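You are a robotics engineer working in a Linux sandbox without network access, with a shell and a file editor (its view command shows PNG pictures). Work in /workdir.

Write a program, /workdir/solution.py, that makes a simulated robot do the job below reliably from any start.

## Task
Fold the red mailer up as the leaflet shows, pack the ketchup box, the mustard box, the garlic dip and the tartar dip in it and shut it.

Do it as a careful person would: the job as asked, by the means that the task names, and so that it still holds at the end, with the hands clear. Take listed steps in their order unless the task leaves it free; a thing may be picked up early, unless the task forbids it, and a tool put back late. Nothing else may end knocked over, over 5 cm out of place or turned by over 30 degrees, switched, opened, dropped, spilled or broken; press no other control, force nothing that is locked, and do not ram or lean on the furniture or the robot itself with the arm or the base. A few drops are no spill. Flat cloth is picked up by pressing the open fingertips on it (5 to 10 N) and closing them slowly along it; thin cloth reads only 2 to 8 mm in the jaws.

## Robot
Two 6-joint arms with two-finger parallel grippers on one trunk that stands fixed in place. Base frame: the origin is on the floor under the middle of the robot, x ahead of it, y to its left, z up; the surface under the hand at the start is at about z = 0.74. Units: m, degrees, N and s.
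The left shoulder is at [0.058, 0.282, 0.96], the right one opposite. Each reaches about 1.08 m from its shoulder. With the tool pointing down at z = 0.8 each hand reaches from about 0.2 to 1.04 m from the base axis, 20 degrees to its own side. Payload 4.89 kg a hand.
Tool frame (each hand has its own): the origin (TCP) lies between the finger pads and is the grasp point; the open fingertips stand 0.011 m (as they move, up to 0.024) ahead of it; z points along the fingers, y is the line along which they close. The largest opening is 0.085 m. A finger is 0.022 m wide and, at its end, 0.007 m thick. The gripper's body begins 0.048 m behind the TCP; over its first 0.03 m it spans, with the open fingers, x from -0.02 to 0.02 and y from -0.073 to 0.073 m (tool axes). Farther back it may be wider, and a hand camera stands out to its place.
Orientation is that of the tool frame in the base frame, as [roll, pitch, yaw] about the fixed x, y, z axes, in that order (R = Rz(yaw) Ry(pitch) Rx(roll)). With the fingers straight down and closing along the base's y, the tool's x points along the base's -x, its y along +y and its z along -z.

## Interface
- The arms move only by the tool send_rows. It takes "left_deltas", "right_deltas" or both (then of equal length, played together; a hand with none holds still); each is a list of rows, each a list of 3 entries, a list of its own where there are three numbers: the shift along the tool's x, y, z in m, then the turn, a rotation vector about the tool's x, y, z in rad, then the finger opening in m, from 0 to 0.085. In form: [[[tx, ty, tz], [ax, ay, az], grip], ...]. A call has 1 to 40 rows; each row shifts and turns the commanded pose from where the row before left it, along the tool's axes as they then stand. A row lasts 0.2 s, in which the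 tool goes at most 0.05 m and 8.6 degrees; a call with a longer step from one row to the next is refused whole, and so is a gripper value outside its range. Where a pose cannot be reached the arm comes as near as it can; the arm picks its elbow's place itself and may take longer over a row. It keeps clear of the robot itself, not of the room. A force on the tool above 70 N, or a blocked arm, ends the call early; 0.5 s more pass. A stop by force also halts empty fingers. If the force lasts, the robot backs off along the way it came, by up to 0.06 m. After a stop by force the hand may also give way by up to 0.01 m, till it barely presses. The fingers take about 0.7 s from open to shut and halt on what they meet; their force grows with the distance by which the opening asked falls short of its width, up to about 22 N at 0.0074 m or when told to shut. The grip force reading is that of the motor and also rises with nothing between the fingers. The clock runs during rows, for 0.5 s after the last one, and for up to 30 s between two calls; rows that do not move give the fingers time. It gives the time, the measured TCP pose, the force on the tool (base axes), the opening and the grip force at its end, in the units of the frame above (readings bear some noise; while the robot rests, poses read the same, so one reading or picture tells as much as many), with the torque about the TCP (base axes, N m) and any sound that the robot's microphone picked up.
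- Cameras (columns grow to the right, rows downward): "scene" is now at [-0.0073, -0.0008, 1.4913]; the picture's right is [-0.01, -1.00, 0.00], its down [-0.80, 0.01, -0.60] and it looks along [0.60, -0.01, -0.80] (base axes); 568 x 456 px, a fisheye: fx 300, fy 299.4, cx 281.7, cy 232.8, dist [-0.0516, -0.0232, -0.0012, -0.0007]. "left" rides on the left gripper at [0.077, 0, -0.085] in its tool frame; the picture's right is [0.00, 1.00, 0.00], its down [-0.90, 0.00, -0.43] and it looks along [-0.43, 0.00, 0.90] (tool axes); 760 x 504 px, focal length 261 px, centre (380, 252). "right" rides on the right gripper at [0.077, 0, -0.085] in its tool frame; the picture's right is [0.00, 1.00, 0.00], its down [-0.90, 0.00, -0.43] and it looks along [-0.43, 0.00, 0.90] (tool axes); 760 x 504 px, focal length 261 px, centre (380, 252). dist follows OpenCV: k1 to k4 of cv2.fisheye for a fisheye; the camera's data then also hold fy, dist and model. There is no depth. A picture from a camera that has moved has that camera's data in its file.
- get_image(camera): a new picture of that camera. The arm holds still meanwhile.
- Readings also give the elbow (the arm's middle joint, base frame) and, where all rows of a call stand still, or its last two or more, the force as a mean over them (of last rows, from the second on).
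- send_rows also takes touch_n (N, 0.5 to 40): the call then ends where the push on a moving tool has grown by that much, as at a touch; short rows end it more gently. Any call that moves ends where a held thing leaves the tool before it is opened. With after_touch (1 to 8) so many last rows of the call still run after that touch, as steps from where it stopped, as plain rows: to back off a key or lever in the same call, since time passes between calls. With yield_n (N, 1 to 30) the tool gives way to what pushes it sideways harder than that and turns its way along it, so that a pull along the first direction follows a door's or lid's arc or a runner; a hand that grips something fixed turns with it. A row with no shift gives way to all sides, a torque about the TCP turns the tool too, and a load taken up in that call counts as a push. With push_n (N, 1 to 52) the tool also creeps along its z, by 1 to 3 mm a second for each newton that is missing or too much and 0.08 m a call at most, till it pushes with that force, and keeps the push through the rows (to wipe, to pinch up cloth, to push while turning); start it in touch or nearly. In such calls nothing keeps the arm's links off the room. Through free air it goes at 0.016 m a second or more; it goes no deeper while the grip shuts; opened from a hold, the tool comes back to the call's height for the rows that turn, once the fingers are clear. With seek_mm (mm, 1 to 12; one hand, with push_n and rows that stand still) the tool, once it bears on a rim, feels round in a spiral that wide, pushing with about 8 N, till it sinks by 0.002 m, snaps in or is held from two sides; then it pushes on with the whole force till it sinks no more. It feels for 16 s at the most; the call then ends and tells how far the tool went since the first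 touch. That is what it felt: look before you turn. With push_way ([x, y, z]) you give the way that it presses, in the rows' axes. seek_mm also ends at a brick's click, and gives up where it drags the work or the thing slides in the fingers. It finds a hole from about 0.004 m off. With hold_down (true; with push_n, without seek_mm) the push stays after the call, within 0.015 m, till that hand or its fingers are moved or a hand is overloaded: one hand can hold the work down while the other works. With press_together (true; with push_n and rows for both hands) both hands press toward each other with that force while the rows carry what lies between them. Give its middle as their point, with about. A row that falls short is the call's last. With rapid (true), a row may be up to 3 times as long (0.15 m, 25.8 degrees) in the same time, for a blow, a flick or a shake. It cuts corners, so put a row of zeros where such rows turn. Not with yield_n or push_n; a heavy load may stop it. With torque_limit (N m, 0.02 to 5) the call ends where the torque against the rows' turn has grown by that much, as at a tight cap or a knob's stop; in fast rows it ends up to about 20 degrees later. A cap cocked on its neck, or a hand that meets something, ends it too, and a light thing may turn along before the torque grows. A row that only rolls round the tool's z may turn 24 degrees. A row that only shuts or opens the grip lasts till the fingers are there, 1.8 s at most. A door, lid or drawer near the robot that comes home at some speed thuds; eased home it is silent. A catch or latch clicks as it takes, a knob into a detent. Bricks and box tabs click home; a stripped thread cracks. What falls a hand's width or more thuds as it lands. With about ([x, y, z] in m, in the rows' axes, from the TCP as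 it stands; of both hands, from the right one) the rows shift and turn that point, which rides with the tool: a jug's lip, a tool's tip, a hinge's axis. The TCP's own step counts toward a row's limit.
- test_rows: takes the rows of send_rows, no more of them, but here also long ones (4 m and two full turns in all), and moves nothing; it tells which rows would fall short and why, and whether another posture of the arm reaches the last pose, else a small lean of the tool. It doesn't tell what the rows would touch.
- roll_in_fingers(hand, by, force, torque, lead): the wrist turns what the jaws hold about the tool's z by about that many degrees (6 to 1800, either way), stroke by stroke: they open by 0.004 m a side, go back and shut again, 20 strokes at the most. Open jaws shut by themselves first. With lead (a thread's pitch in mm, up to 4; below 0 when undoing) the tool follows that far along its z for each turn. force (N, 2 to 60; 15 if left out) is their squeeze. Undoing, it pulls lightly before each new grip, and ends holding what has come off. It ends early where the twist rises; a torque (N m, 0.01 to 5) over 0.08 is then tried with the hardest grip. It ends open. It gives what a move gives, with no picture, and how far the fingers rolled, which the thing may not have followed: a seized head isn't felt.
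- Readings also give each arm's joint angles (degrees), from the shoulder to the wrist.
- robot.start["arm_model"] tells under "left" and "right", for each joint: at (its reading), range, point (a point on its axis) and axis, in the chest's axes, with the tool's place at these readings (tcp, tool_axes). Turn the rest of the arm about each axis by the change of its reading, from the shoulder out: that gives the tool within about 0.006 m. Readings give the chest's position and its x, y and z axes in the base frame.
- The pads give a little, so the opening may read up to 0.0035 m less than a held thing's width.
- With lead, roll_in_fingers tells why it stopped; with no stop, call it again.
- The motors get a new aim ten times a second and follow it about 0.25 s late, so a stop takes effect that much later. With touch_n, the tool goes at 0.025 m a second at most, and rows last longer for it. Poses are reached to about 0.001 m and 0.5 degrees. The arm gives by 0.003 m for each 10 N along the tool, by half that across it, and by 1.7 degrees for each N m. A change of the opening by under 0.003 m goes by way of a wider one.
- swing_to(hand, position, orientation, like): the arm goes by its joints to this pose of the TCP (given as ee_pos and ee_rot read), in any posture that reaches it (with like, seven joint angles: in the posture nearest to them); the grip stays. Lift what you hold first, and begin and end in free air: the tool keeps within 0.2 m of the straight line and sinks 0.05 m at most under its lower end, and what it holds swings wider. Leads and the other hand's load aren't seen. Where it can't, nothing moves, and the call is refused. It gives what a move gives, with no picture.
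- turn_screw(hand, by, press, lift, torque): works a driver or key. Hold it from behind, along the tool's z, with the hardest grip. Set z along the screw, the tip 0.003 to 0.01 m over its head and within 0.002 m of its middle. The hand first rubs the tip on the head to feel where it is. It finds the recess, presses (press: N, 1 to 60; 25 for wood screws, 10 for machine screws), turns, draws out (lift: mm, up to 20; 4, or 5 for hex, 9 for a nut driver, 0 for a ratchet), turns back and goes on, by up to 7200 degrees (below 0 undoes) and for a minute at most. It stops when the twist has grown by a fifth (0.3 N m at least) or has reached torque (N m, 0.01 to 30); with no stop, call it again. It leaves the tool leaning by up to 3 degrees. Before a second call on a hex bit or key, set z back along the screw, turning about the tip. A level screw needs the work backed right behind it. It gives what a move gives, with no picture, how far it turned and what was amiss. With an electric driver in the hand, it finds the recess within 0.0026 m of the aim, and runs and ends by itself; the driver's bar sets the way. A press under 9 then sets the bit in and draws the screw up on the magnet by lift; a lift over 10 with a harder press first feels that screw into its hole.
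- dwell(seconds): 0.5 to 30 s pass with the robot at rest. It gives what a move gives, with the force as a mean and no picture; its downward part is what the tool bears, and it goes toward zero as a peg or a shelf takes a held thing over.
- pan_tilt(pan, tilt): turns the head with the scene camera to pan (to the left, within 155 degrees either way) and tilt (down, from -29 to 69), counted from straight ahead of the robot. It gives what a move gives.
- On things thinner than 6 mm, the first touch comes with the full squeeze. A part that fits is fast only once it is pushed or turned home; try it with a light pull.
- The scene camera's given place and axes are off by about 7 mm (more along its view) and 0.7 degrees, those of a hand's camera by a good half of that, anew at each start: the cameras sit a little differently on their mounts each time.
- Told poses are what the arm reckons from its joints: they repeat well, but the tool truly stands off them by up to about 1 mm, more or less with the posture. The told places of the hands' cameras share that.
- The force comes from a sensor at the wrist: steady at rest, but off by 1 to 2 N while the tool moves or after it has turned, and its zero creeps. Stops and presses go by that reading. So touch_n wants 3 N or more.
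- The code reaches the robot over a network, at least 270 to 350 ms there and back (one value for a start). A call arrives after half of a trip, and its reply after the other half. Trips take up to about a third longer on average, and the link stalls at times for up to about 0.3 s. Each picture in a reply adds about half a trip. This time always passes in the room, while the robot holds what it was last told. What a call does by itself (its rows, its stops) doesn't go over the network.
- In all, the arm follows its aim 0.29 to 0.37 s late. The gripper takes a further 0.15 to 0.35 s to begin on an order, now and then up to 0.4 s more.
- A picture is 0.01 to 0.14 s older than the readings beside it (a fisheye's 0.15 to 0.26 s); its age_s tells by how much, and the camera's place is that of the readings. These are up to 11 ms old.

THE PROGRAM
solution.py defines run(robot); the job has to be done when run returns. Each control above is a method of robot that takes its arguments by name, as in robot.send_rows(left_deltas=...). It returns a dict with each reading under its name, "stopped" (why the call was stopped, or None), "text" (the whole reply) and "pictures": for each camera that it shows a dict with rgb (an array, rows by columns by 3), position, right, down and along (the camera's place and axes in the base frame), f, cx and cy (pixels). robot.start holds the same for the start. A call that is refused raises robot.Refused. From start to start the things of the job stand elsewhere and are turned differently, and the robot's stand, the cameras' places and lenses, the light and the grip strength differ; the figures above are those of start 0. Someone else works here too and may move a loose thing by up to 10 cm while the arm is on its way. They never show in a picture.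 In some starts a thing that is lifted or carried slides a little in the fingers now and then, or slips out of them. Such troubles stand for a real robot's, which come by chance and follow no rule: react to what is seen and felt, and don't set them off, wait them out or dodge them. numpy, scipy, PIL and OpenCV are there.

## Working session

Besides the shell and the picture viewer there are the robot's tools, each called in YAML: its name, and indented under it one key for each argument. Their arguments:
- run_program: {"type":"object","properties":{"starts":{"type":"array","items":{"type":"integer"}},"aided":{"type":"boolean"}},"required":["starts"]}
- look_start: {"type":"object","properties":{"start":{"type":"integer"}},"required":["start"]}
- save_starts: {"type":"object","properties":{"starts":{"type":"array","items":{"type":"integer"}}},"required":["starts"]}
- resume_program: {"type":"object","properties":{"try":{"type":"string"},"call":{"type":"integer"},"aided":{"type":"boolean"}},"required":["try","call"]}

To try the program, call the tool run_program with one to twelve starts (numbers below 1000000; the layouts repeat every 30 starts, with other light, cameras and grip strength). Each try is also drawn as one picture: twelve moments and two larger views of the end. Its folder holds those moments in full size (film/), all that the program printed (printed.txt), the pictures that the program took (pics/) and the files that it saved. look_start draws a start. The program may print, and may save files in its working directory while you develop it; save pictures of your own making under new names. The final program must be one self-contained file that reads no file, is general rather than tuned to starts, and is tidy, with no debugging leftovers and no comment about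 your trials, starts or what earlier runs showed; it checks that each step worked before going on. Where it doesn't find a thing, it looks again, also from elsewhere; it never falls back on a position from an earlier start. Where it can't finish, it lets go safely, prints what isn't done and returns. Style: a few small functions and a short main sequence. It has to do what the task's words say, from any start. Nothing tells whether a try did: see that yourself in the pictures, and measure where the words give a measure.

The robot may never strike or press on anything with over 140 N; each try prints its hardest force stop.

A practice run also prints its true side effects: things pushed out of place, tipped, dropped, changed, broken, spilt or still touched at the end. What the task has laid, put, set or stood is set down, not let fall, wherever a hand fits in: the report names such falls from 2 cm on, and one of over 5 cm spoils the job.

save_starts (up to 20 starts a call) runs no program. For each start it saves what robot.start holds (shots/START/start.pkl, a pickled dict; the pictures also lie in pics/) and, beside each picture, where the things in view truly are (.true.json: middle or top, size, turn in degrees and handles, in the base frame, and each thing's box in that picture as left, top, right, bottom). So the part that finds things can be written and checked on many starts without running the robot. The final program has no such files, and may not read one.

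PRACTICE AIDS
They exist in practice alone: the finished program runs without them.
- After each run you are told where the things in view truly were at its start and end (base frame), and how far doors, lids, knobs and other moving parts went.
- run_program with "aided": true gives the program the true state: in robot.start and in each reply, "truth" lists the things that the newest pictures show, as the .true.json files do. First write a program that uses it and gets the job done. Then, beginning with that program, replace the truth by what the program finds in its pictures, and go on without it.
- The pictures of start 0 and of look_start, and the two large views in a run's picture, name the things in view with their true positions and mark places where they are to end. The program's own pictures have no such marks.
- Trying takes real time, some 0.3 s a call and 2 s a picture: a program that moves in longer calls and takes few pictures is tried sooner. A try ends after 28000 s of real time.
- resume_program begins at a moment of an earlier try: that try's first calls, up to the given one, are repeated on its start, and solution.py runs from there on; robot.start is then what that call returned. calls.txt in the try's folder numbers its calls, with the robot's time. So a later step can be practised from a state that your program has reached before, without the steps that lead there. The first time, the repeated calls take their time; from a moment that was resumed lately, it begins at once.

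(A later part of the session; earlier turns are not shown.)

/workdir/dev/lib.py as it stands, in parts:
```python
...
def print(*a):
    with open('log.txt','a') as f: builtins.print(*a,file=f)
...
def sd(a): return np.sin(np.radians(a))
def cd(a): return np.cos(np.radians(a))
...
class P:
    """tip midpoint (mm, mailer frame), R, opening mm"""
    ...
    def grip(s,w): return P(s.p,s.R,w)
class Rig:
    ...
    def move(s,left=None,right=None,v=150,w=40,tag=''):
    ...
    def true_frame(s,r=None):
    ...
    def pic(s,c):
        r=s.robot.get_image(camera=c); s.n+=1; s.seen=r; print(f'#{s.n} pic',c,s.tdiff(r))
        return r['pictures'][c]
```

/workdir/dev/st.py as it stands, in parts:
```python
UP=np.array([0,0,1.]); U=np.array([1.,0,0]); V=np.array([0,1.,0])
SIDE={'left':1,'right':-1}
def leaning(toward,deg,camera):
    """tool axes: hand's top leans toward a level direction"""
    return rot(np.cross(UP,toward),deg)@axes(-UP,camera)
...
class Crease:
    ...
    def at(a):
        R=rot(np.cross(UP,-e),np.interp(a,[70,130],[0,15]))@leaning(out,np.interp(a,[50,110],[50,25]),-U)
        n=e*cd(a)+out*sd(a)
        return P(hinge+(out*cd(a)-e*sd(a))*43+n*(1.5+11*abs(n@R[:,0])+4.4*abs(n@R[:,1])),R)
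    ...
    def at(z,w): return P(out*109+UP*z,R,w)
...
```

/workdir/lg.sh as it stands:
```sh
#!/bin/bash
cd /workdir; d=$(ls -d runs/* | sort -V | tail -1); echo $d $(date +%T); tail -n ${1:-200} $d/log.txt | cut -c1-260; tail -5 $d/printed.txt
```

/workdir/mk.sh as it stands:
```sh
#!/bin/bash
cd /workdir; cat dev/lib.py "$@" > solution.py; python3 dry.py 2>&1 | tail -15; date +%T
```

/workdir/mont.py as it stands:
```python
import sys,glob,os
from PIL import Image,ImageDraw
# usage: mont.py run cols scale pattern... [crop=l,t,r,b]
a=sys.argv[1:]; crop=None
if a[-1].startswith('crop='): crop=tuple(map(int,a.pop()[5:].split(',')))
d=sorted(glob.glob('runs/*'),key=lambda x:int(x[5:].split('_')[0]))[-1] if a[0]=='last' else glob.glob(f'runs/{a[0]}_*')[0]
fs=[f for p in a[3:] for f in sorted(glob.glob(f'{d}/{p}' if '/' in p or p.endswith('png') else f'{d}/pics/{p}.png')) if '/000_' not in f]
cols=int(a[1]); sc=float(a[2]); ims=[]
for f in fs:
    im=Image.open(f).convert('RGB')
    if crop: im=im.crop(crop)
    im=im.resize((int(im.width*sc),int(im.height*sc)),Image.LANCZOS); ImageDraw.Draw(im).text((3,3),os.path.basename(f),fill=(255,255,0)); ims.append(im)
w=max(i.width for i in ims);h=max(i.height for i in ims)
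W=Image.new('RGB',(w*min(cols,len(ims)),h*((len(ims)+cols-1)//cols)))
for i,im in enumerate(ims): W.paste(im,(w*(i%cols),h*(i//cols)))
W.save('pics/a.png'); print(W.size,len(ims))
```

```bash
cd /workdir && python3 -c "
import json,glob
for f in sorted(glob.glob('shots/9/pics/*true.json'))[:3]:
    print(f)
    for t in json.load(open(f))['things']: print(t)
" | cut -c1-420 | head -50
```

```text
shots/9/pics/000_left.true.json
{'name': 'red mailer', 'centre': [0.483, 0.184, 0.741], 'size': [0.216, 0.133, 0.003], 'yaw': -85.0, 'tilt': 0, 'foot_top_z': [0.74, 0.743], 'box': [326, 59, 531, 202]}
{'name': 'ketchup box', 'centre': [0.513, -0.283, 0.758], 'size': [0.075, 0.05, 0.02], 'yaw': 139.0, 'tilt': 0, 'foot_top_z': [0.748, 0.768], 'box': [0, 124, 71, 205]}
{'name': 'red mailer inside', 'top': [0.487, 0.184, 0.743], 'size': [0.172, 0.106], 'yaw': -85.0}
{'name': 'mustard box', 'centre': [0.576, -0.226, 0.758], 'size': [0.11, 0.028, 0.021], 'yaw': 139.0, 'tilt': 0, 'foot_top_z': [0.748, 0.769], 'box': [72, 176, 136, 256]}
{'name': 'garlic dip', 'centre': [0.613, -0.373, 0.758], 'size': [0.052, 0.052, 0.021], 'yaw': 49.0, 'tilt': 0, 'foot_top_z': [0.748, 0.769], 'box': [0, 224, 35, 264]}
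{'name': 'tartar dip', 'centre': [0.668, -0.31, 0.758], 'size': [0.052, 0.052, 0.021], 'yaw': 49.0, 'tilt': 0, 'foot_top_z': [0.748, 0.769], 'box': [46, 261, 99, 298]}
{'name': 'red mailer back wall', 'centre': [0.584, 0.192, 0.741], 'moves': 'turns', 'axis': [0.08, -1.0, 0.0], 'pivot': [0.549, 0.189, 0.741], 'now': -0.0, 'shut_open': [90.0, 0.0], 'box': [346, 188, 511, 249]}
{'name': 'red mailer right back ear', 'centre': [0.594, 0.058, 0.741], 'handles': [[0.592, 0.033, 0.741]], 'moves': 'turns', 'axis': [-1.0, -0.08, 0.0], 'pivot': [0.593, 0.088, 0.741], 'now': 0.0, 'shut_open': [90.0, 0.0], 'box': [300, 203, 353, 248]}
{'name': 'red mailer right outer wall', 'centre': [0.495, 0.041, 0.741], 'moves': 'turns', 'axis': [-1.0, -0.08, 0.0], 'pivot': [0.492, 0.076, 0.741], 'now': 0.0, 'shut_open': [90.0, 0.0], 'box': [263, 79, 344, 207]}
{'name': 'red mailer right wall top', 'centre': [0.498, 0.003, 0.741], 'moves': 'turns', 'axis': [-1.0, -0.08, 0.0], 'pivot': [0.498, 0.007, 0.741], 'now': 0.0, 'shut_open': [90.0, 0.0], 'box': [259, 90, 291, 204]}
{'name': 'red mailer lid', 'centre': [0.683, 0.201, 0.741], 'moves': 'turns', 'axis': [0.08, -1.0, 0.0], 'pivot': [0.618, 0.195, 0.741], 'now': 0.0, 'shut_open': [90.0, 0.0], 'box': [358, 239, 499, 321]}
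{'name': 'red mailer right lid wing', 'centre': [0.694, 0.078, 0.741], 'handles': [[0.71, 0.054, 0.741]], 'moves': 'turns', 'axis': [-1.0, -0.08, 0.0], 'pivot': [0.689, 0.104, 0.741], 'now': 0.0, 'shut_open': [90.0, 0.0], 'box': [324, 250, 368, 318]}
{'name': 'red mailer right inner wall', 'centre': [0.501, -0.034, 0.741], 'handles': [[0.504, -0.06, 0.741]], 'moves': 'turns', 'axis': [-1.0, -0.08, 0.0], 'pivot': [0.499, 0.0, 0.741], 'now': 0.0, 'shut_open': [90.0, 0.0], 'box': [200, 90, 286, 206]}
{'name': 'red mailer front wall', 'centre': [0.383, 0.175, 0.741], 'moves': 'turns', 'axis': [-0.08, 1.0, 0.0], 'pivot': [0.417, 0.178, 0.741], 'now': 0.0, 'shut_open': [90.0, 0.0], 'box': [318, 0, 536, 80]}
{'name': 'red mailer right front ear', 'centre': [0.395, 0.041, 0.741], 'handles': [[0.401, 0.017, 0.741]], 'moves': 'turns', 'axis': [-1.0, -0.08, 0.0], 'pivot': [0.39, 0.071, 0.741], 'now': -0.0, 'shut_open': [90.0, 0.0], 'box': [259, 0, 329, 82]}
{'name': 'red mailer left back ear', 'centre': [0.571, 0.327, 0.741], 'handles': [[0.565, 0.351, 0.741]], 'moves': 'turns', 'axis': [1.0, 0.08, 0.0], 'pivot': [0.575, 0.297, 0.741], 'now': 0.0, 'shut_open': [90.0, 0.0], 'box': [505, 186, 560, 237]}
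shots/9/pics/000_right.true.json
{'name': 'red mailer', 'centre': [0.483, 0.184, 0.741], 'size': [0.216, 0.133, 0.003], 'yaw': -85.0, 'tilt': 0, 'foot_top_z': [0.74, 0.743], 'box': [657, 85, 760, 189]}
{'name': 'ketchup box', 'centre': [0.513, -0.283, 0.758], 'size': [0.075, 0.05, 0.02], 'yaw': 139.0, 'tilt': 0, 'foot_top_z': [0.748, 0.768], 'box': [400, 124, 464, 191]}
{'name': 'red mailer inside', 'top': [0.487, 0.184, 0.743], 'size': [0.172, 0.106], 'yaw': -85.0}
{'name': 'mustard box', 'centre': [0.576, -0.226, 0.758], 'size': [0.11, 0.028, 0.021], 'yaw': 139.0, 'tilt': 0, 'foot_top_z': [0.748, 0.769], 'box': [432, 168, 502, 235]}
{'name': 'garlic dip', 'centre': [0.613, -0.373, 0.758], 'size': [0.052, 0.052, 0.021], 'yaw': 49.0, 'tilt': 0, 'foot_top_z': [0.748, 0.769], 'box': [352, 209, 385, 243]}
{'name': 'tartar dip', 'centre': [0.668, -0.31, 0.758], 'size': [0.052, 0.052, 0.021], 'yaw': 49.0, 'tilt': 0, 'foot_top_z': [0.748, 0.769], 'box': [392, 241, 423, 273]}
{'name': 'red mailer back wall', 'centre': [0.584, 0.192, 0.741], 'moves': 'turns', 'axis': [0.08, -1.0, 0.0], 'pivot': [0.549, 0.189, 0.741], 'now': -0.0, 'shut_open': [90.0, 0.0], 'box': [643, 180, 760, 230]}
{'name': 'red mailer right back ear', 'centre': [0.594, 0.058, 0.741], 'handles': [[0.592, 0.033, 0.741]], 'moves': 'turns', 'axis': [-1.0, -0.08, 0.0], 'pivot': [0.593, 0.088, 0.741], 'now': 0.0, 'shut_open': [90.0, 0.0], 'box': [609, 191, 658, 229]}
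{'name': 'red mailer right outer wall', 'centre': [0.495, 0.041, 0.741], 'moves': 'turns', 'axis': [-1.0, -0.08, 0.0], 'pivot': [0.492, 0.076, 0.741], 'now': 0.0, 'shut_open': [90.0, 0.0], 'box': [611, 90, 693, 193]}
{'name': 'red mailer right wall top', 'centre': [0.498, 0.003, 0.741], 'moves': 'turns', 'axis': [-1.0, -0.08, 0.0], 'pivot': [0.498, 0.007, 0.741], 'now': 0.0, 'shut_open': [90.0, 0.0], 'box': [609, 98, 640, 191]}
{'name': 'red mailer lid', 'centre': [0.683, 0.201, 0.741], 'moves': 'turns', 'axis': [0.08, -1.0, 0.0], 'pivot': [0.618, 0.195, 0.741], 'now': 0.0, 'shut_open': [90.0, 0.0], 'box': [623, 221, 760, 294]}
{'name': 'red mailer right lid wing', 'centre': [0.694, 0.078, 0.741], 'handles': [[0.71, 0.054, 0.741]], 'moves': 'turns', 'axis': [-1.0, -0.08, 0.0], 'pivot': [0.689, 0.104, 0.741], 'now': 0.0, 'shut_open': [90.0, 0.0], 'box': [595, 231, 648, 291]}
{'name': 'red mailer right inner wall', 'centre': [0.501, -0.034, 0.741], 'handles': [[0.504, -0.06, 0.741]], 'moves': 'turns', 'axis': [-1.0, -0.08, 0.0], 'pivot': [0.499, 0.0, 0.741], 'now': 0.0, 'shut_open': [90.0, 0.0], 'box': [565, 98, 636, 193]}
{'name': 'red mailer front wall', 'centre': [0.383, 0.175, 0.741], 'moves': 'turns', 'axis': [-0.08, 1.0, 0.0], 'pivot': [0.417, 0.178, 0.741], 'now': 0.0, 'shut_open': [90.0, 0.0], 'box': [694, 22, 760, 90]}
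{'name': 'red mailer right front ear', 'centre': [0.395, 0.041, 0.741], 'handles': [[0.401, 0.017, 0.741]], 'moves': 'turns', 'axis': [-1.0, -0.08, 0.0], 'pivot': [0.39, 0.071, 0.741], 'now': -0.0, 'shut_open': [90.0, 0.0], 'box': [649, 28, 718, 92]}
{'name': 'red mailer left back ear', 'centre': [0.571, 0.327, 0.741], 'handles': [[0.565, 0.351, 0.741]], 'moves': 'turns', 'axis': [1.0, 0.08, 0.0], 'pivot': [0.575, 0.297, 0.741], 'now': 0.0, 'shut_open': [90.0, 0.0]}
shots/9/pics/000_scene.true.json
{'name': 'red mailer', 'centre': [0.483, 0.184, 0.741], 'size': [0.216, 0.133, 0.003], 'yaw': -85.0, 'tilt': 0, 'foot_top_z': [0.74, 0.743], 'box': [187, 252, 261, 294]}
{'name': 'ketchup box', 'centre': [0.513, -0.283, 0.758], 'size': [0.075, 0.05, 0.02], 'yaw': 139.0, 'tilt': 0, 'foot_top_z': [0.748, 0.768], 'box': [363, 249, 388, 275]}
{'name': 'red mailer inside', 'top': [0.487, 0.184, 0.743], 'size': [0.172, 0.106], 'yaw': -85.0}
{'name': 'mustard box', 'centre': [0.576, -0.226, 0.758], 'size': [0.11, 0.028, 0.021], 'yaw': 139.0, 'tilt': 0, 'foot_top_z': [0.748, 0.769], 'box': [343, 231, 368, 259]}
{'name': 'garlic dip', 'centre': [0.613, -0.373, 0.758], 'size': [0.052, 0.052, 0.021], 'yaw': 49.0, 'tilt': 0, 'foot_top_z': [0.748, 0.769], 'box': [387, 229, 403, 244]}
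{'name': 'tartar dip', 'centre': [0.668, -0.31, 0.758], 'size': [0.052, 0.052, 0.021], 'yaw': 49.0, 'tilt': 0, 'foot_top_z': [0.748, 0.769], 'box': [367, 216, 382, 231]}
{'name': 'red mailer back wall', 'centre': [0.584, 0.192, 0.741], 'moves': 'turns', 'axis': [0.08, -1.0, 0.0], 'pivot': [0.549, 0.189, 0.741], 'now': -0.0, 'shut_open': [90.0, 0.0], 'box': [194, 236, 258, 257]}
{'name': 'red mailer right back ear', 'centre': [0.594, 0.058, 0.741], 'handles': [[0.592, 0.033, 0.741]], 'moves': 'turns', 'axis': [-1.0, -0.08, 0.0], 'pivot': [0.593, 0.088, 0.741], 'now': 0.0, 'shut_open': [90.0, 0.0], 'box': [258, 237, 277, 253]}
{'name': 'red mailer right outer wall', 'centre': [0.495, 0.041, 0.741], 'moves': 'turns', 'axis': [-1.0, -0.08, 0.0], 'pivot': [0.492, 0.076, 0.741], 'now': 0.0, 'shut_open': [90.0, 0.0], 'box': [259, 251, 286, 290]}
{'name': 'red mailer right wall top', 'centre': [0.498, 0.003, 0.741], 'moves': 'turns', 'axis': [-1.0, -0.08, 0.0], 'pivot': [0.498, 0.007, 0.741], 'now': 0.0, 'shut_open': [90.0, 0.0], 'box': [282, 253, 287, 287]}
{'name': 'red mailer lid', 'centre': [0.683, 0.201, 0.741], 'moves': 'turns', 'axis': [0.08, -1.0, 0.0], 'pivot': [0.618, 0.195, 0.741], 'now': 0.0, 'shut_open': [90.0, 0.0], 'box': [198, 209, 255, 240]}
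{'name': 'red mailer right lid wing', 'centre': [0.694, 0.078, 0.741], 'handles': [[0.71, 0.054, 0.741]], 'moves': 'turns', 'axis': [-1.0, -0.08, 0.0], 'pivot': [0.689, 0.104, 0.741], 'now': 0.0, 'shut_open': [90.0, 0.0], 'box': [255, 210, 272, 236]}
{'name': 'red mailer right inner wall', 'centre': [0.501, -0.034, 0.741], 'handles': [[0.504, -0.06, 0.741]], 'moves': 'turns', 'axis': [-1.0, -0.08, 0.0], 'pivot': [0.499, 0.0, 0.741], 'now': 0.0, 'shut_open': [90.0, 0.0], 'box': [283, 251, 310, 287]}
{'name': 'red mailer front wall', 'centre': [0.383, 0.175, 0.741], 'moves': 'turns', 'axis': [-0.08, 1.0, 0.0], 'pivot': [0.417, 0.178, 0.741], 'now': 0.0, 'shut_open': [90.0, 0.0], 'box': [186, 287, 261, 317]}
{'name': 'red mailer right front ear', 'centre': [0.395, 0.041, 0.741], 'handles': [[0.401, 0.017, 0.741]], 'moves': 'turns', 'axis': [-1.0, -0.08, 0.0], 'pivot': [0.39, 0.071, 0.741], 'now': -0.0, 'shut_open': [90.0, 0.0], 'box': [259, 289, 283, 310]}
```

```bash
cd /workdir && python3 mont.py 034 2 1 '*right' && cp pics/a.png pics/b.png && python3 mont.py 033 2 1 '*left'
```

```text
(1520, 1008) 4
(1520, 1008) 4
```

View /workdir/pics/b.png

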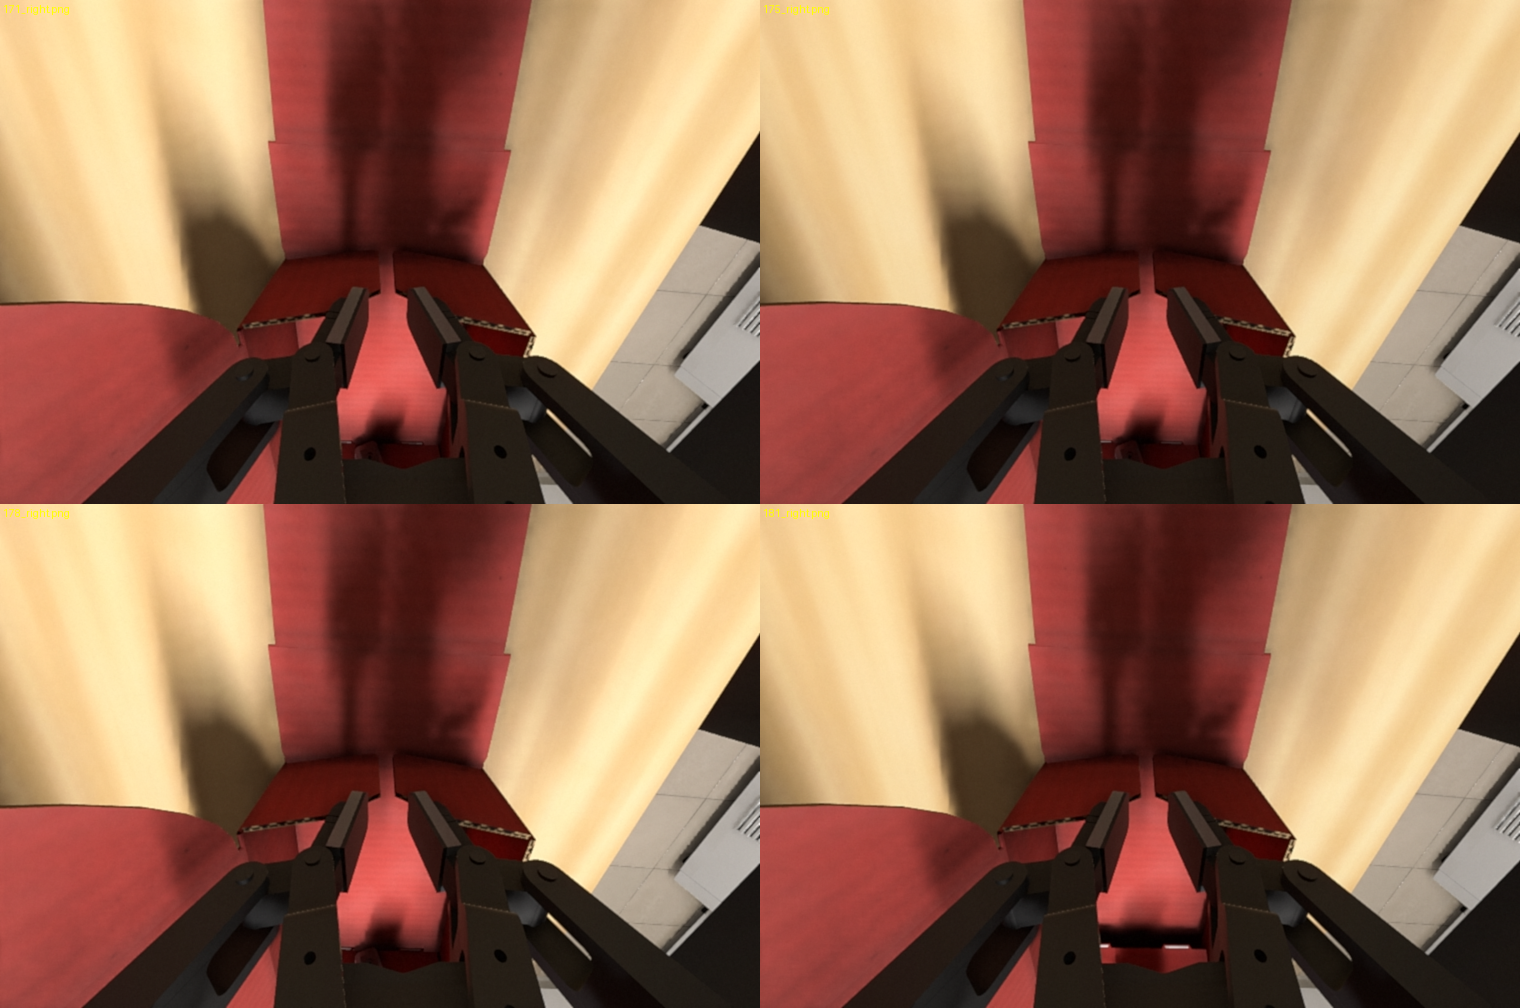

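View /workdir/pics/a.png

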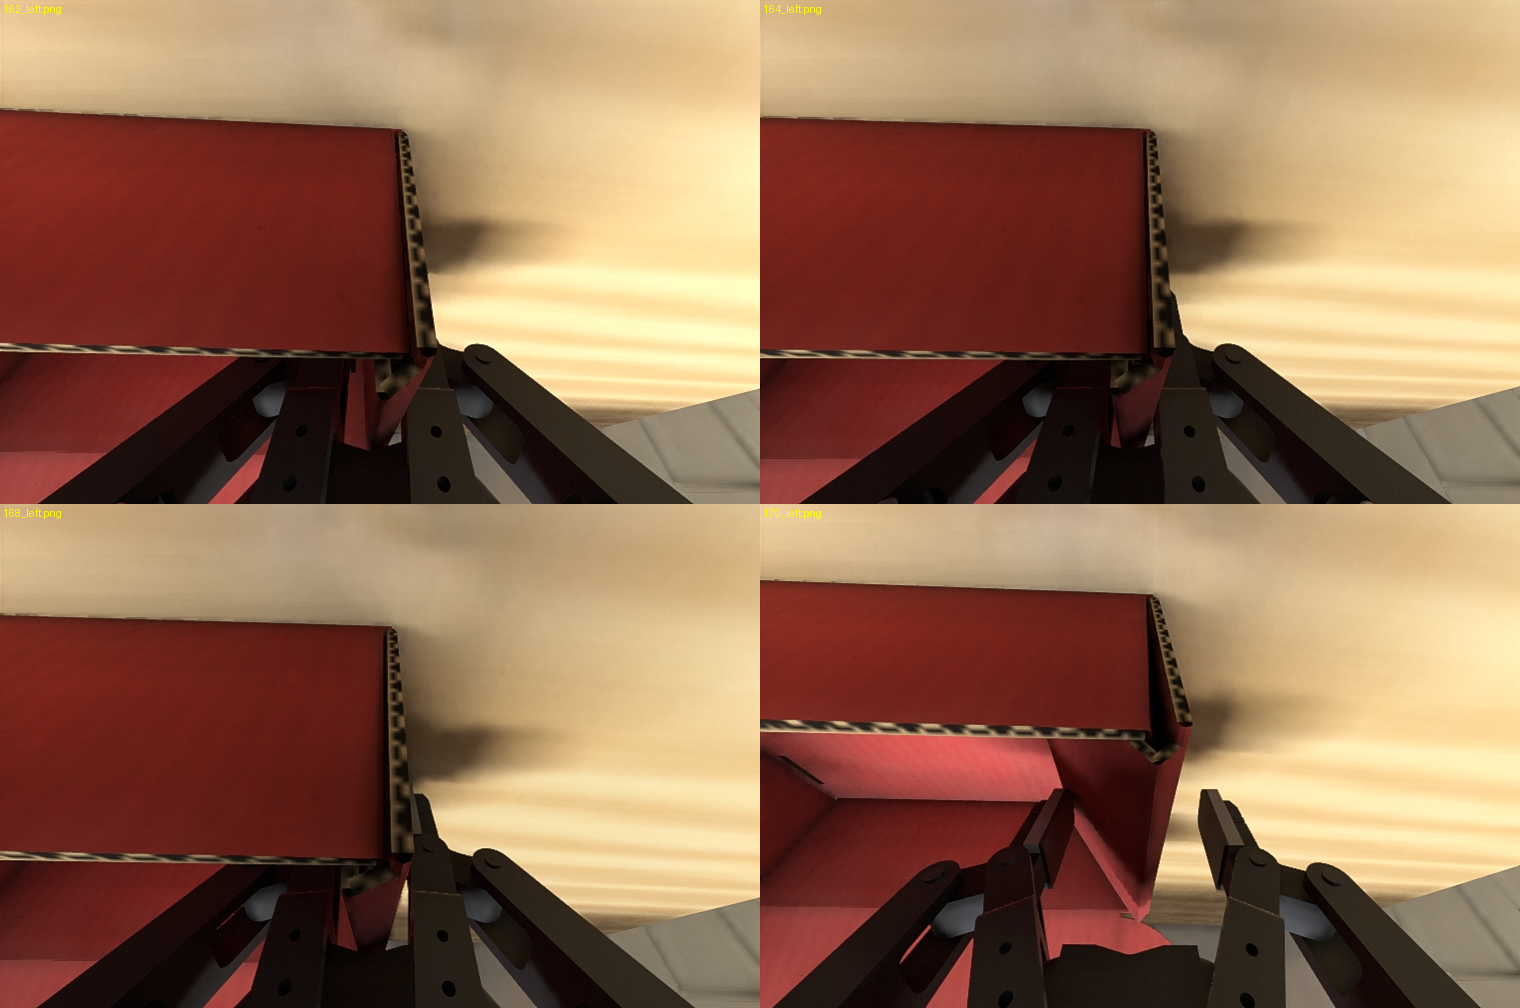

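```bash
cd /workdir && tail -12 runs/029_start9/calls.txt | cut -c1-150; sed -n 90,104p runs/030_start9/calls.txt | cut -c1-150
cat > dev/e3.py <<'E'
def roll3(g,h):
    out=V*SIDE[h]
    def fork(v,z,lean,w): return P(out*v+UP*z-(out*cd(lean)-UP*sd(lean))*w/2,leaning(out,lean,-U),w)
    g.move(**{h:[fork(270,100,45,20),fork(255,45,45,20),fork(190,52,45,20),fork(150,64,45,20),fork(125,66,45,20)]})
    for a in ((118,66,45,20),(114,66,45,20),(111,65,45,20),(111,64,30,20),(111,63,15,20),(111,60,0,20),(111,52,0,20),(111,40,0,20),(111,25,0,20),(111,15,0,20),(110.5,15,0,14),(110,15,0,8)):
        g.move(**{h:fork(*a)},v=25,w=20)
    g.move(**{h:g.at(h).grip(0)}); g.pic('right')
    g.move(**{h:g.at(h).grip(40)}); g.pic(h)
def main(g):
    g.pic('scene'); g.true_frame(g.seen)
    g.move(right=g.at('right')-[0,0,5],v=15)
    roll3(g,'left')
E
./mk.sh dev/st.py dev/e3.py
```

```text
91 213.7 s send_rows
92 214.0 s get_image
93 216.6 s send_rows
94 216.9 s get_image
95 220.9 s send_rows
96 222.8 s send_rows
97 223.2 s get_image
98 225.7 s send_rows
99 226.1 s get_image
100 228.2 s send_rows
101 228.6 s get_image
102 230.7 s send_rows
90 211.8 s send_rows
91 213.7 s send_rows
92 214.0 s get_image
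93 216.6 s send_rows
94 216.9 s get_image
95 220.9 s send_rows
96 223.6 s send_rows
97 223.9 s get_image
98 226.4 s send_rows
99 226.9 s get_image
100 230.9 s send_rows
101 232.8 s send_rows
102 233.1 s get_image
103 236.3 s send_rows
104 236.7 s get_image
dry 9 ok: calls 19 time 27
23:15:59
```

resume_program:
  try: "runs/030_start9"
  call: 99
  aided: true

```text
start 9: the program ran to its end; ended at 265 s after 22 calls; force stops 0; side effects: sampler right front ear is still touched; sampler right back ear is still touched; sampler left inner is still touched; sampler left side is still touched; picture: runs/036_start9/film.png
truly, at the start (base frame, m): red mailer middle [0.483, 0.184, 0.741], turned -85.0 degrees; ketchup box middle [0.513, -0.283, 0.758], turned 139.0 degrees; red mailer inside top [0.487, 0.184, 0.743], turned -85.0 degrees; mustard box middle [0.576, -0.226, 0.758], turned 139.0 degrees; garlic dip middle [0.613, -0.373, 0.758], turned 49.0 degrees; tartar dip middle [0.668, -0.31, 0.758], turned 49.0 degrees; red mailer back wall middle [0.584, 0.192, 0.741], turned to -0.0 degrees (shut 90.0, open 0.0); red mailer right back ear middle [0.594, 0.058, 0.741], turned to 0.0 degrees (shut 90.0, open 0.0); red mailer right outer wall middle [0.495, 0.041, 0.741], turned to 0.0 degrees (shut 90.0, open 0.0); red mailer right wall top middle [0.498, 0.003, 0.741], turned to 0.0 degrees (shut 90.0, open 0.0); red mailer lid middle [0.683, 0.201, 0.741], turned to 0.0 degrees (shut 90.0, open 0.0); red mailer right lid wing middle [0.694, 0.078, 0.741], turned to 0.0 degrees (shut 90.0, open 0.0); red mailer right inner wall middle [0.501, -0.034, 0.741], turned to 0.0 degrees (shut 90.0, open 0.0); red mailer front wall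 middle [0.383, 0.175, 0.741], turned to 0.0 degrees (shut 90.0, open 0.0); red mailer right front ear middle [0.395, 0.041, 0.741], turned to -0.0 degrees (shut 90.0, open 0.0); red mailer left back ear middle [0.571, 0.327, 0.741], turned to 0.0 degrees (shut 90.0, open 0.0)
truly, at the end (base frame, m): red mailer middle [0.486, 0.188, 0.741], turned -84.0 degrees; ketchup box middle [0.513, -0.283, 0.758], turned 139.0 degrees; red mailer inside top [0.49, 0.188, 0.743], turned -84.0 degrees; mustard box middle [0.576, -0.226, 0.758], turned 139.0 degrees; garlic dip middle [0.613, -0.373, 0.758], turned 49.0 degrees; tartar dip middle [0.668, -0.31, 0.758], turned 49.0 degrees; red mailer left outer wall middle [0.475, 0.298, 0.776], turned to 86.3 degrees (shut 90.0, open 0.0); red mailer left inner wall middle [0.478, 0.273, 0.794], turned to 112.3 degrees (shut 90.0, open 0.0); red mailer left front ear middle [0.44, 0.289, 0.774], turned to 89.5 degrees (shut 90.0, open 0.0); red mailer left back ear middle [0.513, 0.297, 0.776], turned to 89.3 degrees (shut 90.0, open 0.0); red mailer right front ear middle [0.461, 0.075, 0.774], turned to 80.0 degrees (shut 90.0, open 0.0); red mailer right back ear middle [0.535, 0.082, 0.776], turned to 80.4 degrees (shut 90.0, open 0.0); red mailer right outer wall middle [0.5, 0.046, 0.742], turned to 0.1 degrees (shut 90.0, open 0.0); red mailer right wall top middle [0.504, 0.008, 0.742], turned to -0.0 degrees (shut 90.0, open 0.0); red mailer right lid wing middle [0.593, 0.075, 0.871], turned to 0.3 degrees (shut 90.0, open 0.0); red mailer front wall middle [0.421, 0.181, 0.776], turned to 91.2 degrees (shut 90.0, open 0.0)
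truly, parts that move: red mailer back wall turns from 90 (shut) to 0 (open) degrees: -0 at the start, -0 to 91.3 on the way, 90.8 at the end; red mailer right back ear turns from 90 (shut) to 0 (open) degrees: 0 at the start, 0 to 84.2 on the way, 80.4 at the end; red mailer right outer wall turns from 90 (shut) to 0 (open) degrees: 0 at the start, 0 to 0.7 on the way, 0.1 at the end; red mailer right wall top turns from 90 (shut) to 0 (open) degrees: 0 at the start, 0 to 0 on the way, -0 at the end; red mailer lid turns from 90 (shut) to 0 (open) degrees: 0 at the start, -20.9 to 0 on the way, -20.9 at the end; red mailer right lid wing turns from 90 (shut) to 0 (open) degrees: 0 at the start, 0 to 0.3 on the way, 0.3 at the end; red mailer right inner wall turns from 90 (shut) to 0 (open) degrees: 0 at the start, 0 to 0 on the way, -0 at the end; red mailer front wall turns from 90 (shut) to 0 (open) degrees: 0 at the start, 0 to 91.4 on the way, 91.2 at the end
```

```bash
cd /workdir && ./lg.sh
```

```text
runs/036_start9 23:18:32
#1 pic scene BW=91 LIW=29 LWT=1.2 M=(486,185,741,-84,0) RBE=84 RFE=83 ROW=1
#2 230s  |r [0.5,-108.5,50.7] e[0.0,0.4,1.7] w45.5 F[-2.6,-1.9,7.8] ROW=0
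#3 234s  |l [0.3,118.4,72.7] e[0.3,0.5,-0.3] w20.5 F[0.5,1.0,2.5] (r[-2,-2,10]) LBE=90 LFE=90 LIW=30 LOW=89 LWT=1.5 RBE=83
#4 236s  |l [0.5,111.7,73.9] e[0.5,0.8,0.9] w20.9 F[-0.6,5.0,3.3] (r[-1,-2,9]) LIW=37 LOW=90 LWT=6.5 RBE=84
#5 237s  |l [0.8,108.2,74.7] e[0.8,1.2,1.6] w21.6 F[-0.1,4.9,5.5] (r[-2,-2,9]) LIW=43 LWT=8.6
#6 238s  |l [0.8,105.9,74.6] e[0.8,2.0,2.6] w22.4 F[-0.6,5.5,9.5] (r[-1,-2,9]) LIW=49 LWT=11.3
#7 240s  |l [0.8,102.9,74.1] e[0.8,0.6,5.1] w24.0 F[-3.5,1.3,15.3] (r[-2,-1,9]) LIW=65 LWT=14.3
#8 243s  |l [1.6,101.8,69.0] e[1.6,0.4,3.4] w22.4 F[1.2,1.8,11.4] (r[-2,-2,9]) LIW=58 LWT=6.2
#9 245s  |l [1.5,102.2,63.8] e[1.5,1.2,3.8] w27.3 F[0.5,5.5,10.7] (r[-2,-2,8]) LIW=60 LWT=14.3
#10 247s  |l [1.5,100.7,58.7] e[1.5,-0.3,6.7] w29.7 F[0.7,1.0,15.8] (r[-2,-1,8]) LIW=79 LWT=20.3
#11 249s  |l [1.4,100.3,44.2] e[1.4,-0.7,4.2] w35.6 F[3.7,0.9,9.5] (r[-2,-2,8]) LIW=85 LOW=89 LWT=17.6
#13 251s  [slip3] |l [1.4,100.9,29.8] e[1.4,-0.1,4.8] w43.1 F[2.6,-1.3,11.0] (r[-3,-2,10]) LBE=89 LIW=100 LOW=86 LWT=34.4 RFE=84
#22 264s  [slip2] [slip1] [slip1] [slip1] [slip1] [slip1] [slip1] [slip1] [slip1] |l [1.1,99.7,21.4] e[-0.0,0.0,3.5] w51.7 F[1.2,-1.0,3.2] (r[-2,-2,6]) stopped in row 1 (left hand): the held thing left the tool; the commanded pose is now the measured one LIW=1
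```

```bash
cd /workdir && ls runs/036_start9/film runs/036_start9/pics; tail -c 400 runs/036_start9/log.txt
```

```text
runs/036_start9/film:
00_214s.png
01_214s.png
02_226s.png
03_226s.png
04_227s.png
05_227s.png
06_240s.png
07_240s.png
08_254s.png
09_254s.png
10_265s.png
11_265s.png

runs/036_start9/pics:
139_right.json
139_right.png
140_scene.json
140_scene.png
 e[1.4,-0.1,4.8] w43.1 F[2.6,-1.3,11.0] (r[-3,-2,10]) LBE=89 LIW=100 LOW=86 LWT=34.4 RFE=84
#22 264s  [slip2] [slip1] [slip1] [slip1] [slip1] [slip1] [slip1] [slip1] [slip1] |l [1.1,99.7,21.4] e[-0.0,0.0,3.5] w51.7 F[1.2,-1.0,3.2] (r[-2,-2,6]) stopped in row 1 (left hand): the held thing left the tool; the commanded pose is now the measured one LIW=112 LWT=24.1 M=(486,188,741,-84,0) RBE=80 RFE=80
```

View /workdir/runs/036_start9/film.png

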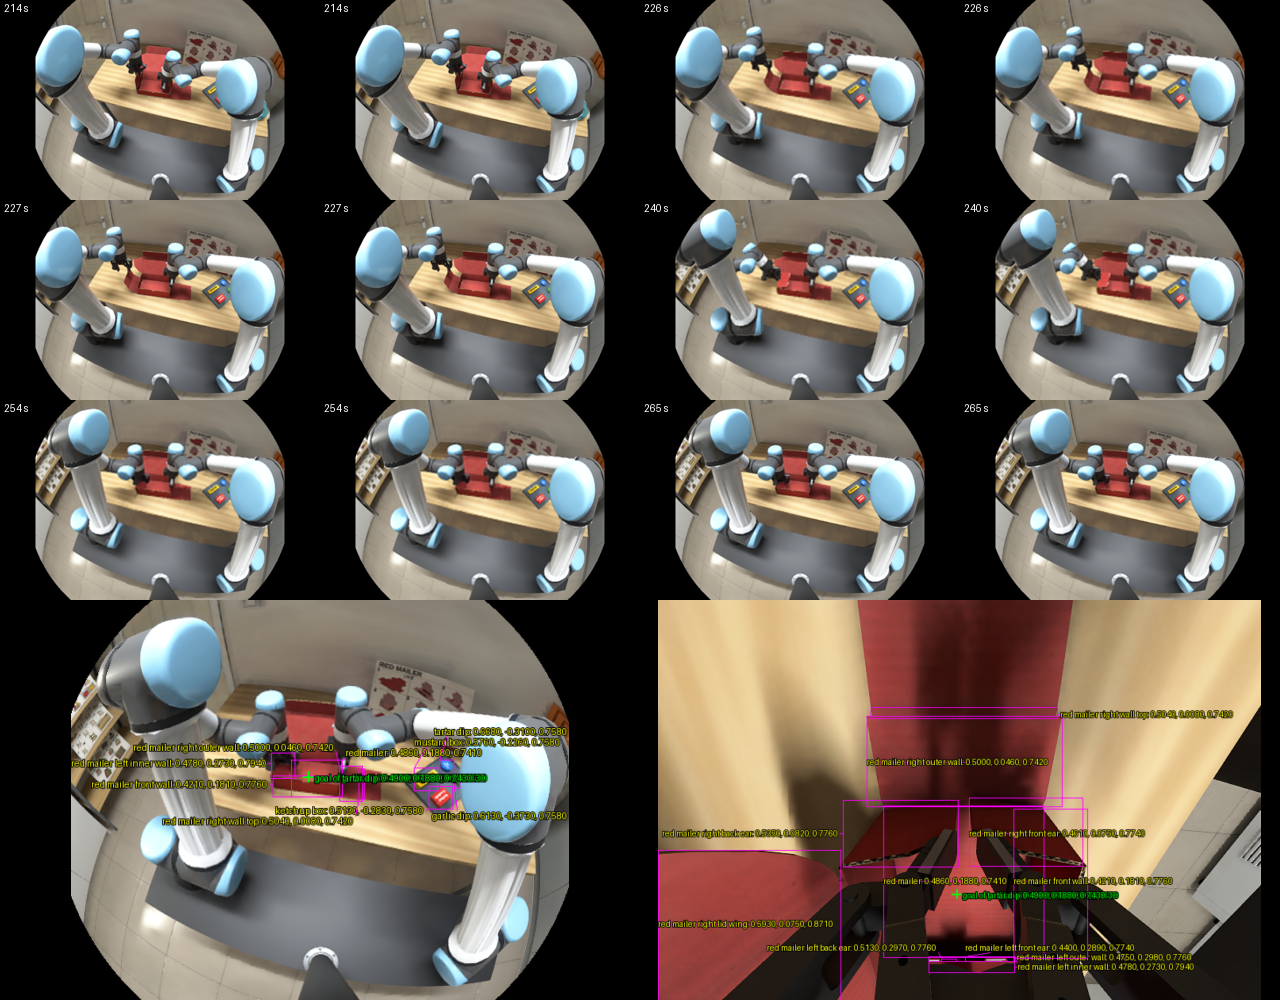

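```bash
cd /workdir
cat > dev/e3.py <<'E'
def roll3(g,h):
    out=V*SIDE[h]
    def fork(v,z,lean,w): return P(out*v+UP*z-(out*cd(lean)-UP*sd(lean))*w/2,leaning(out,lean,-U),w)
    def thumb(v,z,lean=25): return P(out*v+UP*z+(out*cd(lean)-UP*sd(lean))*5,leaning(out,lean,-U),0)
    g.move(**{h:[thumb(260,110),thumb(230,50),thumb(180,58),thumb(150,78),thumb(125,86),thumb(108,88)]})
    for a in ((103,87),(99,84.5),(95,80.5),(92,75),(90.5,69),(90,63)):
        g.move(**{h:thumb(*a)},v=25,w=20)
    g.move(**{h:[thumb(92,80),thumb(110,100),thumb(200,110),fork(250,80,45,60)]})
    g.move(**{h:[fork(230,38,45,60),fork(190,38,45,60),fork(160,46,45,60),fork(130,52,45,60),fork(111.5,55,45,60)]},v=100)
    for a in ((111,55,20,50),(110,50,0,45),(110,38,0,40),(110,30,0,30),(110,20,0,20),(110,16,0,10),(110,16,0,0)):
        g.move(**{h:fork(*a)+out*(-5 if a[3]==0 else 0)},v=25,w=20)
    g.pic('right')
    g.move(**{h:g.at(h).grip(40)}); g.pic(h)
def main(g):
    g.pic('scene'); g.true_frame(g.seen)
    roll3(g,'left')
E
./mk.sh dev/st.py dev/e3.py
```

```text
dry 9 ok: calls 20 time 32
23:19:16
```

resume_program:
  try: "runs/030_start9"
  call: 99
  aided: true

```text
start 9: the program ran to its end; ended at 268 s after 23 calls; force stops 0; side effects: sampler right front ear is still touched; sampler right back ear is still touched; sampler left inner is still touched; picture: runs/037_start9/film.png
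truly, at the start (base frame, m): red mailer middle [0.483, 0.184, 0.741], turned -85.0 degrees; ketchup box middle [0.513, -0.283, 0.758], turned 139.0 degrees; red mailer inside top [0.487, 0.184, 0.743], turned -85.0 degrees; mustard box middle [0.576, -0.226, 0.758], turned 139.0 degrees; garlic dip middle [0.613, -0.373, 0.758], turned 49.0 degrees; tartar dip middle [0.668, -0.31, 0.758], turned 49.0 degrees; red mailer back wall middle [0.584, 0.192, 0.741], turned to -0.0 degrees (shut 90.0, open 0.0); red mailer right back ear middle [0.594, 0.058, 0.741], turned to 0.0 degrees (shut 90.0, open 0.0); red mailer right outer wall middle [0.495, 0.041, 0.741], turned to 0.0 degrees (shut 90.0, open 0.0); red mailer right wall top middle [0.498, 0.003, 0.741], turned to 0.0 degrees (shut 90.0, open 0.0); red mailer lid middle [0.683, 0.201, 0.741], turned to 0.0 degrees (shut 90.0, open 0.0); red mailer right lid wing middle [0.694, 0.078, 0.741], turned to 0.0 degrees (shut 90.0, open 0.0); red mailer right inner wall middle [0.501, -0.034, 0.741], turned to 0.0 degrees (shut 90.0, open 0.0); red mailer front wall middle [0.383, 0.175, 0.741], turned to 0.0 degrees (shut 90.0, open 0.0); red mailer right front ear middle [0.395, 0.041, 0.741], turned to -0.0 degrees (shut 90.0, open 0.0); red mailer left back ear middle [0.571, 0.327, 0.741], turned to 0.0 degrees (shut 90.0, open 0.0)
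truly, at the end (base frame, m): red mailer middle [0.486, 0.185, 0.741], turned -84.0 degrees; ketchup box middle [0.513, -0.283, 0.758], turned 139.0 degrees; red mailer inside top [0.49, 0.185, 0.743], turned -84.0 degrees; mustard box middle [0.576, -0.226, 0.758], turned 139.0 degrees; garlic dip middle [0.613, -0.373, 0.758], turned 49.0 degrees; tartar dip middle [0.668, -0.31, 0.758], turned 49.0 degrees; red mailer left outer wall middle [0.475, 0.293, 0.776], turned to 89.0 degrees (shut 90.0, open 0.0); red mailer left inner wall middle [0.477, 0.278, 0.781], turned to 101.4 degrees (shut 90.0, open 0.0); red mailer left wall top middle [0.475, 0.291, 0.812], turned to 61.8 degrees (shut 90.0, open 0.0); red mailer left front ear middle [0.44, 0.286, 0.774], turned to 89.6 degrees (shut 90.0, open 0.0); red mailer right back ear middle [0.533, 0.08, 0.774], turned to 82.7 degrees (shut 90.0, open 0.0); red mailer right front ear middle [0.461, 0.073, 0.774], turned to 82.3 degrees (shut 90.0, open 0.0); red mailer right outer wall middle [0.5, 0.043, 0.742], turned to 0.2 degrees (shut 90.0, open 0.0); red mailer right lid wing middle [0.585, 0.071, 0.873], turned to 0.3 degrees (shut 90.0, open 0.0); red mailer right wall top middle [0.504, 0.005, 0.742], turned to -0.0 degrees (shut 90.0, open 0.0); red mailer front wall middle [0.421, 0.178, 0.776], turned to 91.2 degrees (shut 90.0, open 0.0)
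truly, parts that move: red mailer back wall turns from 90 (shut) to 0 (open) degrees: -0 at the start, -0 to 91.9 on the way, 91.9 at the end; red mailer right back ear turns from 90 (shut) to 0 (open) degrees: 0 at the start, 0 to 84.2 on the way, 82.7 at the end; red mailer right outer wall turns from 90 (shut) to 0 (open) degrees: 0 at the start, 0 to 0.6 on the way, 0.2 at the end; red mailer right wall top turns from 90 (shut) to 0 (open) degrees: 0 at the start, 0 to 0 on the way, -0 at the end; red mailer lid turns from 90 (shut) to 0 (open) degrees: 0 at the start, 0 to 0 on the way, 0 at the end; red mailer right lid wing turns from 90 (shut) to 0 (open) degrees: 0 at the start, 0 to 0.3 on the way, 0.3 at the end; red mailer right inner wall turns from 90 (shut) to 0 (open) degrees: 0 at the start, 0 to 0 on the way, -0 at the end; red mailer front wall turns from 90 (shut) to 0 (open) degrees: 0 at the start, 0 to 92 on the way, 91.2 at the end
```

```bash
cd /workdir && ./lg.sh
```

```text
runs/037_start9 23:21:25
#1 pic scene BW=91 LIW=29 LWT=1.2 M=(486,185,741,-84,0) RBE=84 RFE=83 ROW=1
#2 231s  |l [0.1,113.1,85.5] e[0.1,0.6,-0.4] w0.0 F[0.8,0.5,0.5] (r[-3,-1,7]) LBE=90 LFE=90 LIW=34 LOW=86 LWT=2.4 M=(486,185,742,-84,0)
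#3 233s  |l [-0.1,108.5,84.8] e[-0.1,1.0,-0.1] w0.0 F[1.2,1.1,0.9] (r[-3,-1,7]) LOW=89 M=(486,185,741,-84,0)
#4 234s  |l [0.2,104.9,82.7] e[0.2,1.4,0.3] w0.0 F[0.5,3.2,2.7] (r[-3,-1,6]) LIW=42 LOW=90 LWT=5.7
#5 235s  |l [0.4,101.3,80.9] e[0.4,1.8,2.5] w0.0 F[-0.0,5.7,8.3] (r[-2,-2,7]) LIW=53 LWT=13.2 ROW=0
#6 236s  |l [0.6,98.1,78.3] e[0.6,1.6,5.4] w0.0 F[-2.2,4.1,16.8] (r[-2,-1,6]) LIW=54 LWT=33.5
#7 238s  |l [0.5,95.4,74.3] e[0.5,0.4,7.4] w0.0 F[-4.0,0.0,23.4] (r[-2,-2,8]) LIW=43 LWT=65.3
#8 239s  |l [0.7,95.7,73.6] e[0.7,1.2,12.7] w0.0 F[-8.0,3.3,37.0] (r[-2,-2,8]) LIW=47 LWT=67.5
#9 243s  |l [-0.6,227.8,100.7] e[-0.6,-1.0,-0.6] w59.6 F[0.9,0.6,0.7] (r[-2,-2,7]) BW=92 FW=92 LIW=31 LWT=34.3
#10 246s  |l [-0.5,90.3,76.2] e[-0.5,-0.0,-0.0] w60.1 F[-0.2,1.8,0.0] (r[-3,-1,6]) LIW=32 LOW=87 LWT=35.3 M=(486,185,742,-84,0)
#11 249s  |l [-0.8,87.3,63.6] e[-0.8,-0.2,0.0] w50.4 F[0.7,1.5,1.2] (r[-3,-1,7]) LIW=48 LOW=88 LWT=49.3 M=(486,185,741,-84,0)
#12 251s  |l [-0.2,87.1,50.2] e[-0.2,-0.4,0.2] w45.5 F[1.1,1.5,2.9] (r[-3,-1,8]) LIW=64 LOW=89 LWT=59.9
#14 254s  [slip3] |l [-0.3,90.0,37.9] e[-0.3,0.0,-0.1] w40.5 F[1.9,0.1,1.5] (r[-2,-1,7]) LIW=72 LWT=67.1 M=(486,184,741,-84,0) RFE=84
#16 258s  [slip2] |l [-0.2,94.1,31.8] e[-0.2,-0.9,1.8] w41.6 F[0.7,-1.6,0.9] (r[-1,0,6]) LIW=79 LOW=87 M=(486,185,741,-84,0) RFE=83
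#18 261s  [slip3] |l [0.3,99.1,20.3] e[0.3,-0.9,0.3] w20.9 F[1.4,-1.0,-0.3] (r[-3,-2,9]) LIW=101 LOW=89 LWT=66.6 M=(486,184,742,-84,0) RBE=83
#19 263s  |l [0.2,104.2,16.8] e[0.2,-0.8,0.8] w10.3 F[0.2,-0.5,2.2] (r[-2,-1,8]) LIW=110 LOW=90 LWT=68.7 M=(486,185,741,-84,0) RFE=82
#20 264s  |l [0.1,105.0,16.7] e[0.1,0.0,0.7] w9.2 F[1.7,0.3,1.6] (r[-2,-1,8]) LIW=111
#21 pic right LWT=68.6
#22 267s  |l [-0.2,104.5,16.9] e[-0.2,-0.5,0.9] w40.7 F[0.3,-0.2,0.3] (r[-3,-2,8]) LIW=101 LOW=89 LWT=61.8
#23 pic left 
```

```bash
cd /workdir && cat > dev/e3.py <<'E'
def main(g):
    g.pic('scene'); g.true_frame(g.seen)
    g.move(left=g.at('left').grip(9))
    q=g.at('right').grip(32)
    for dz in (4,6,8,10,14,30):
        g.move(right=q+[0,0,dz],v=15)
    g.move(left=g.at('left').grip(0))
    g.move(left=g.at('left').grip(14))
    g.move(left=g.at('left').grip(40)); g.pic('left');g.pic('right')
E
./mk.sh dev/st.py dev/e3.py; tail -5 runs/037_start9/calls.txt
```

```text
dry 9 ok: calls 13 time 16
23:21:39
118 262.9 s send_rows
119 264.5 s send_rows
120 264.9 s get_image
121 267.2 s send_rows
122 267.5 s get_image
```

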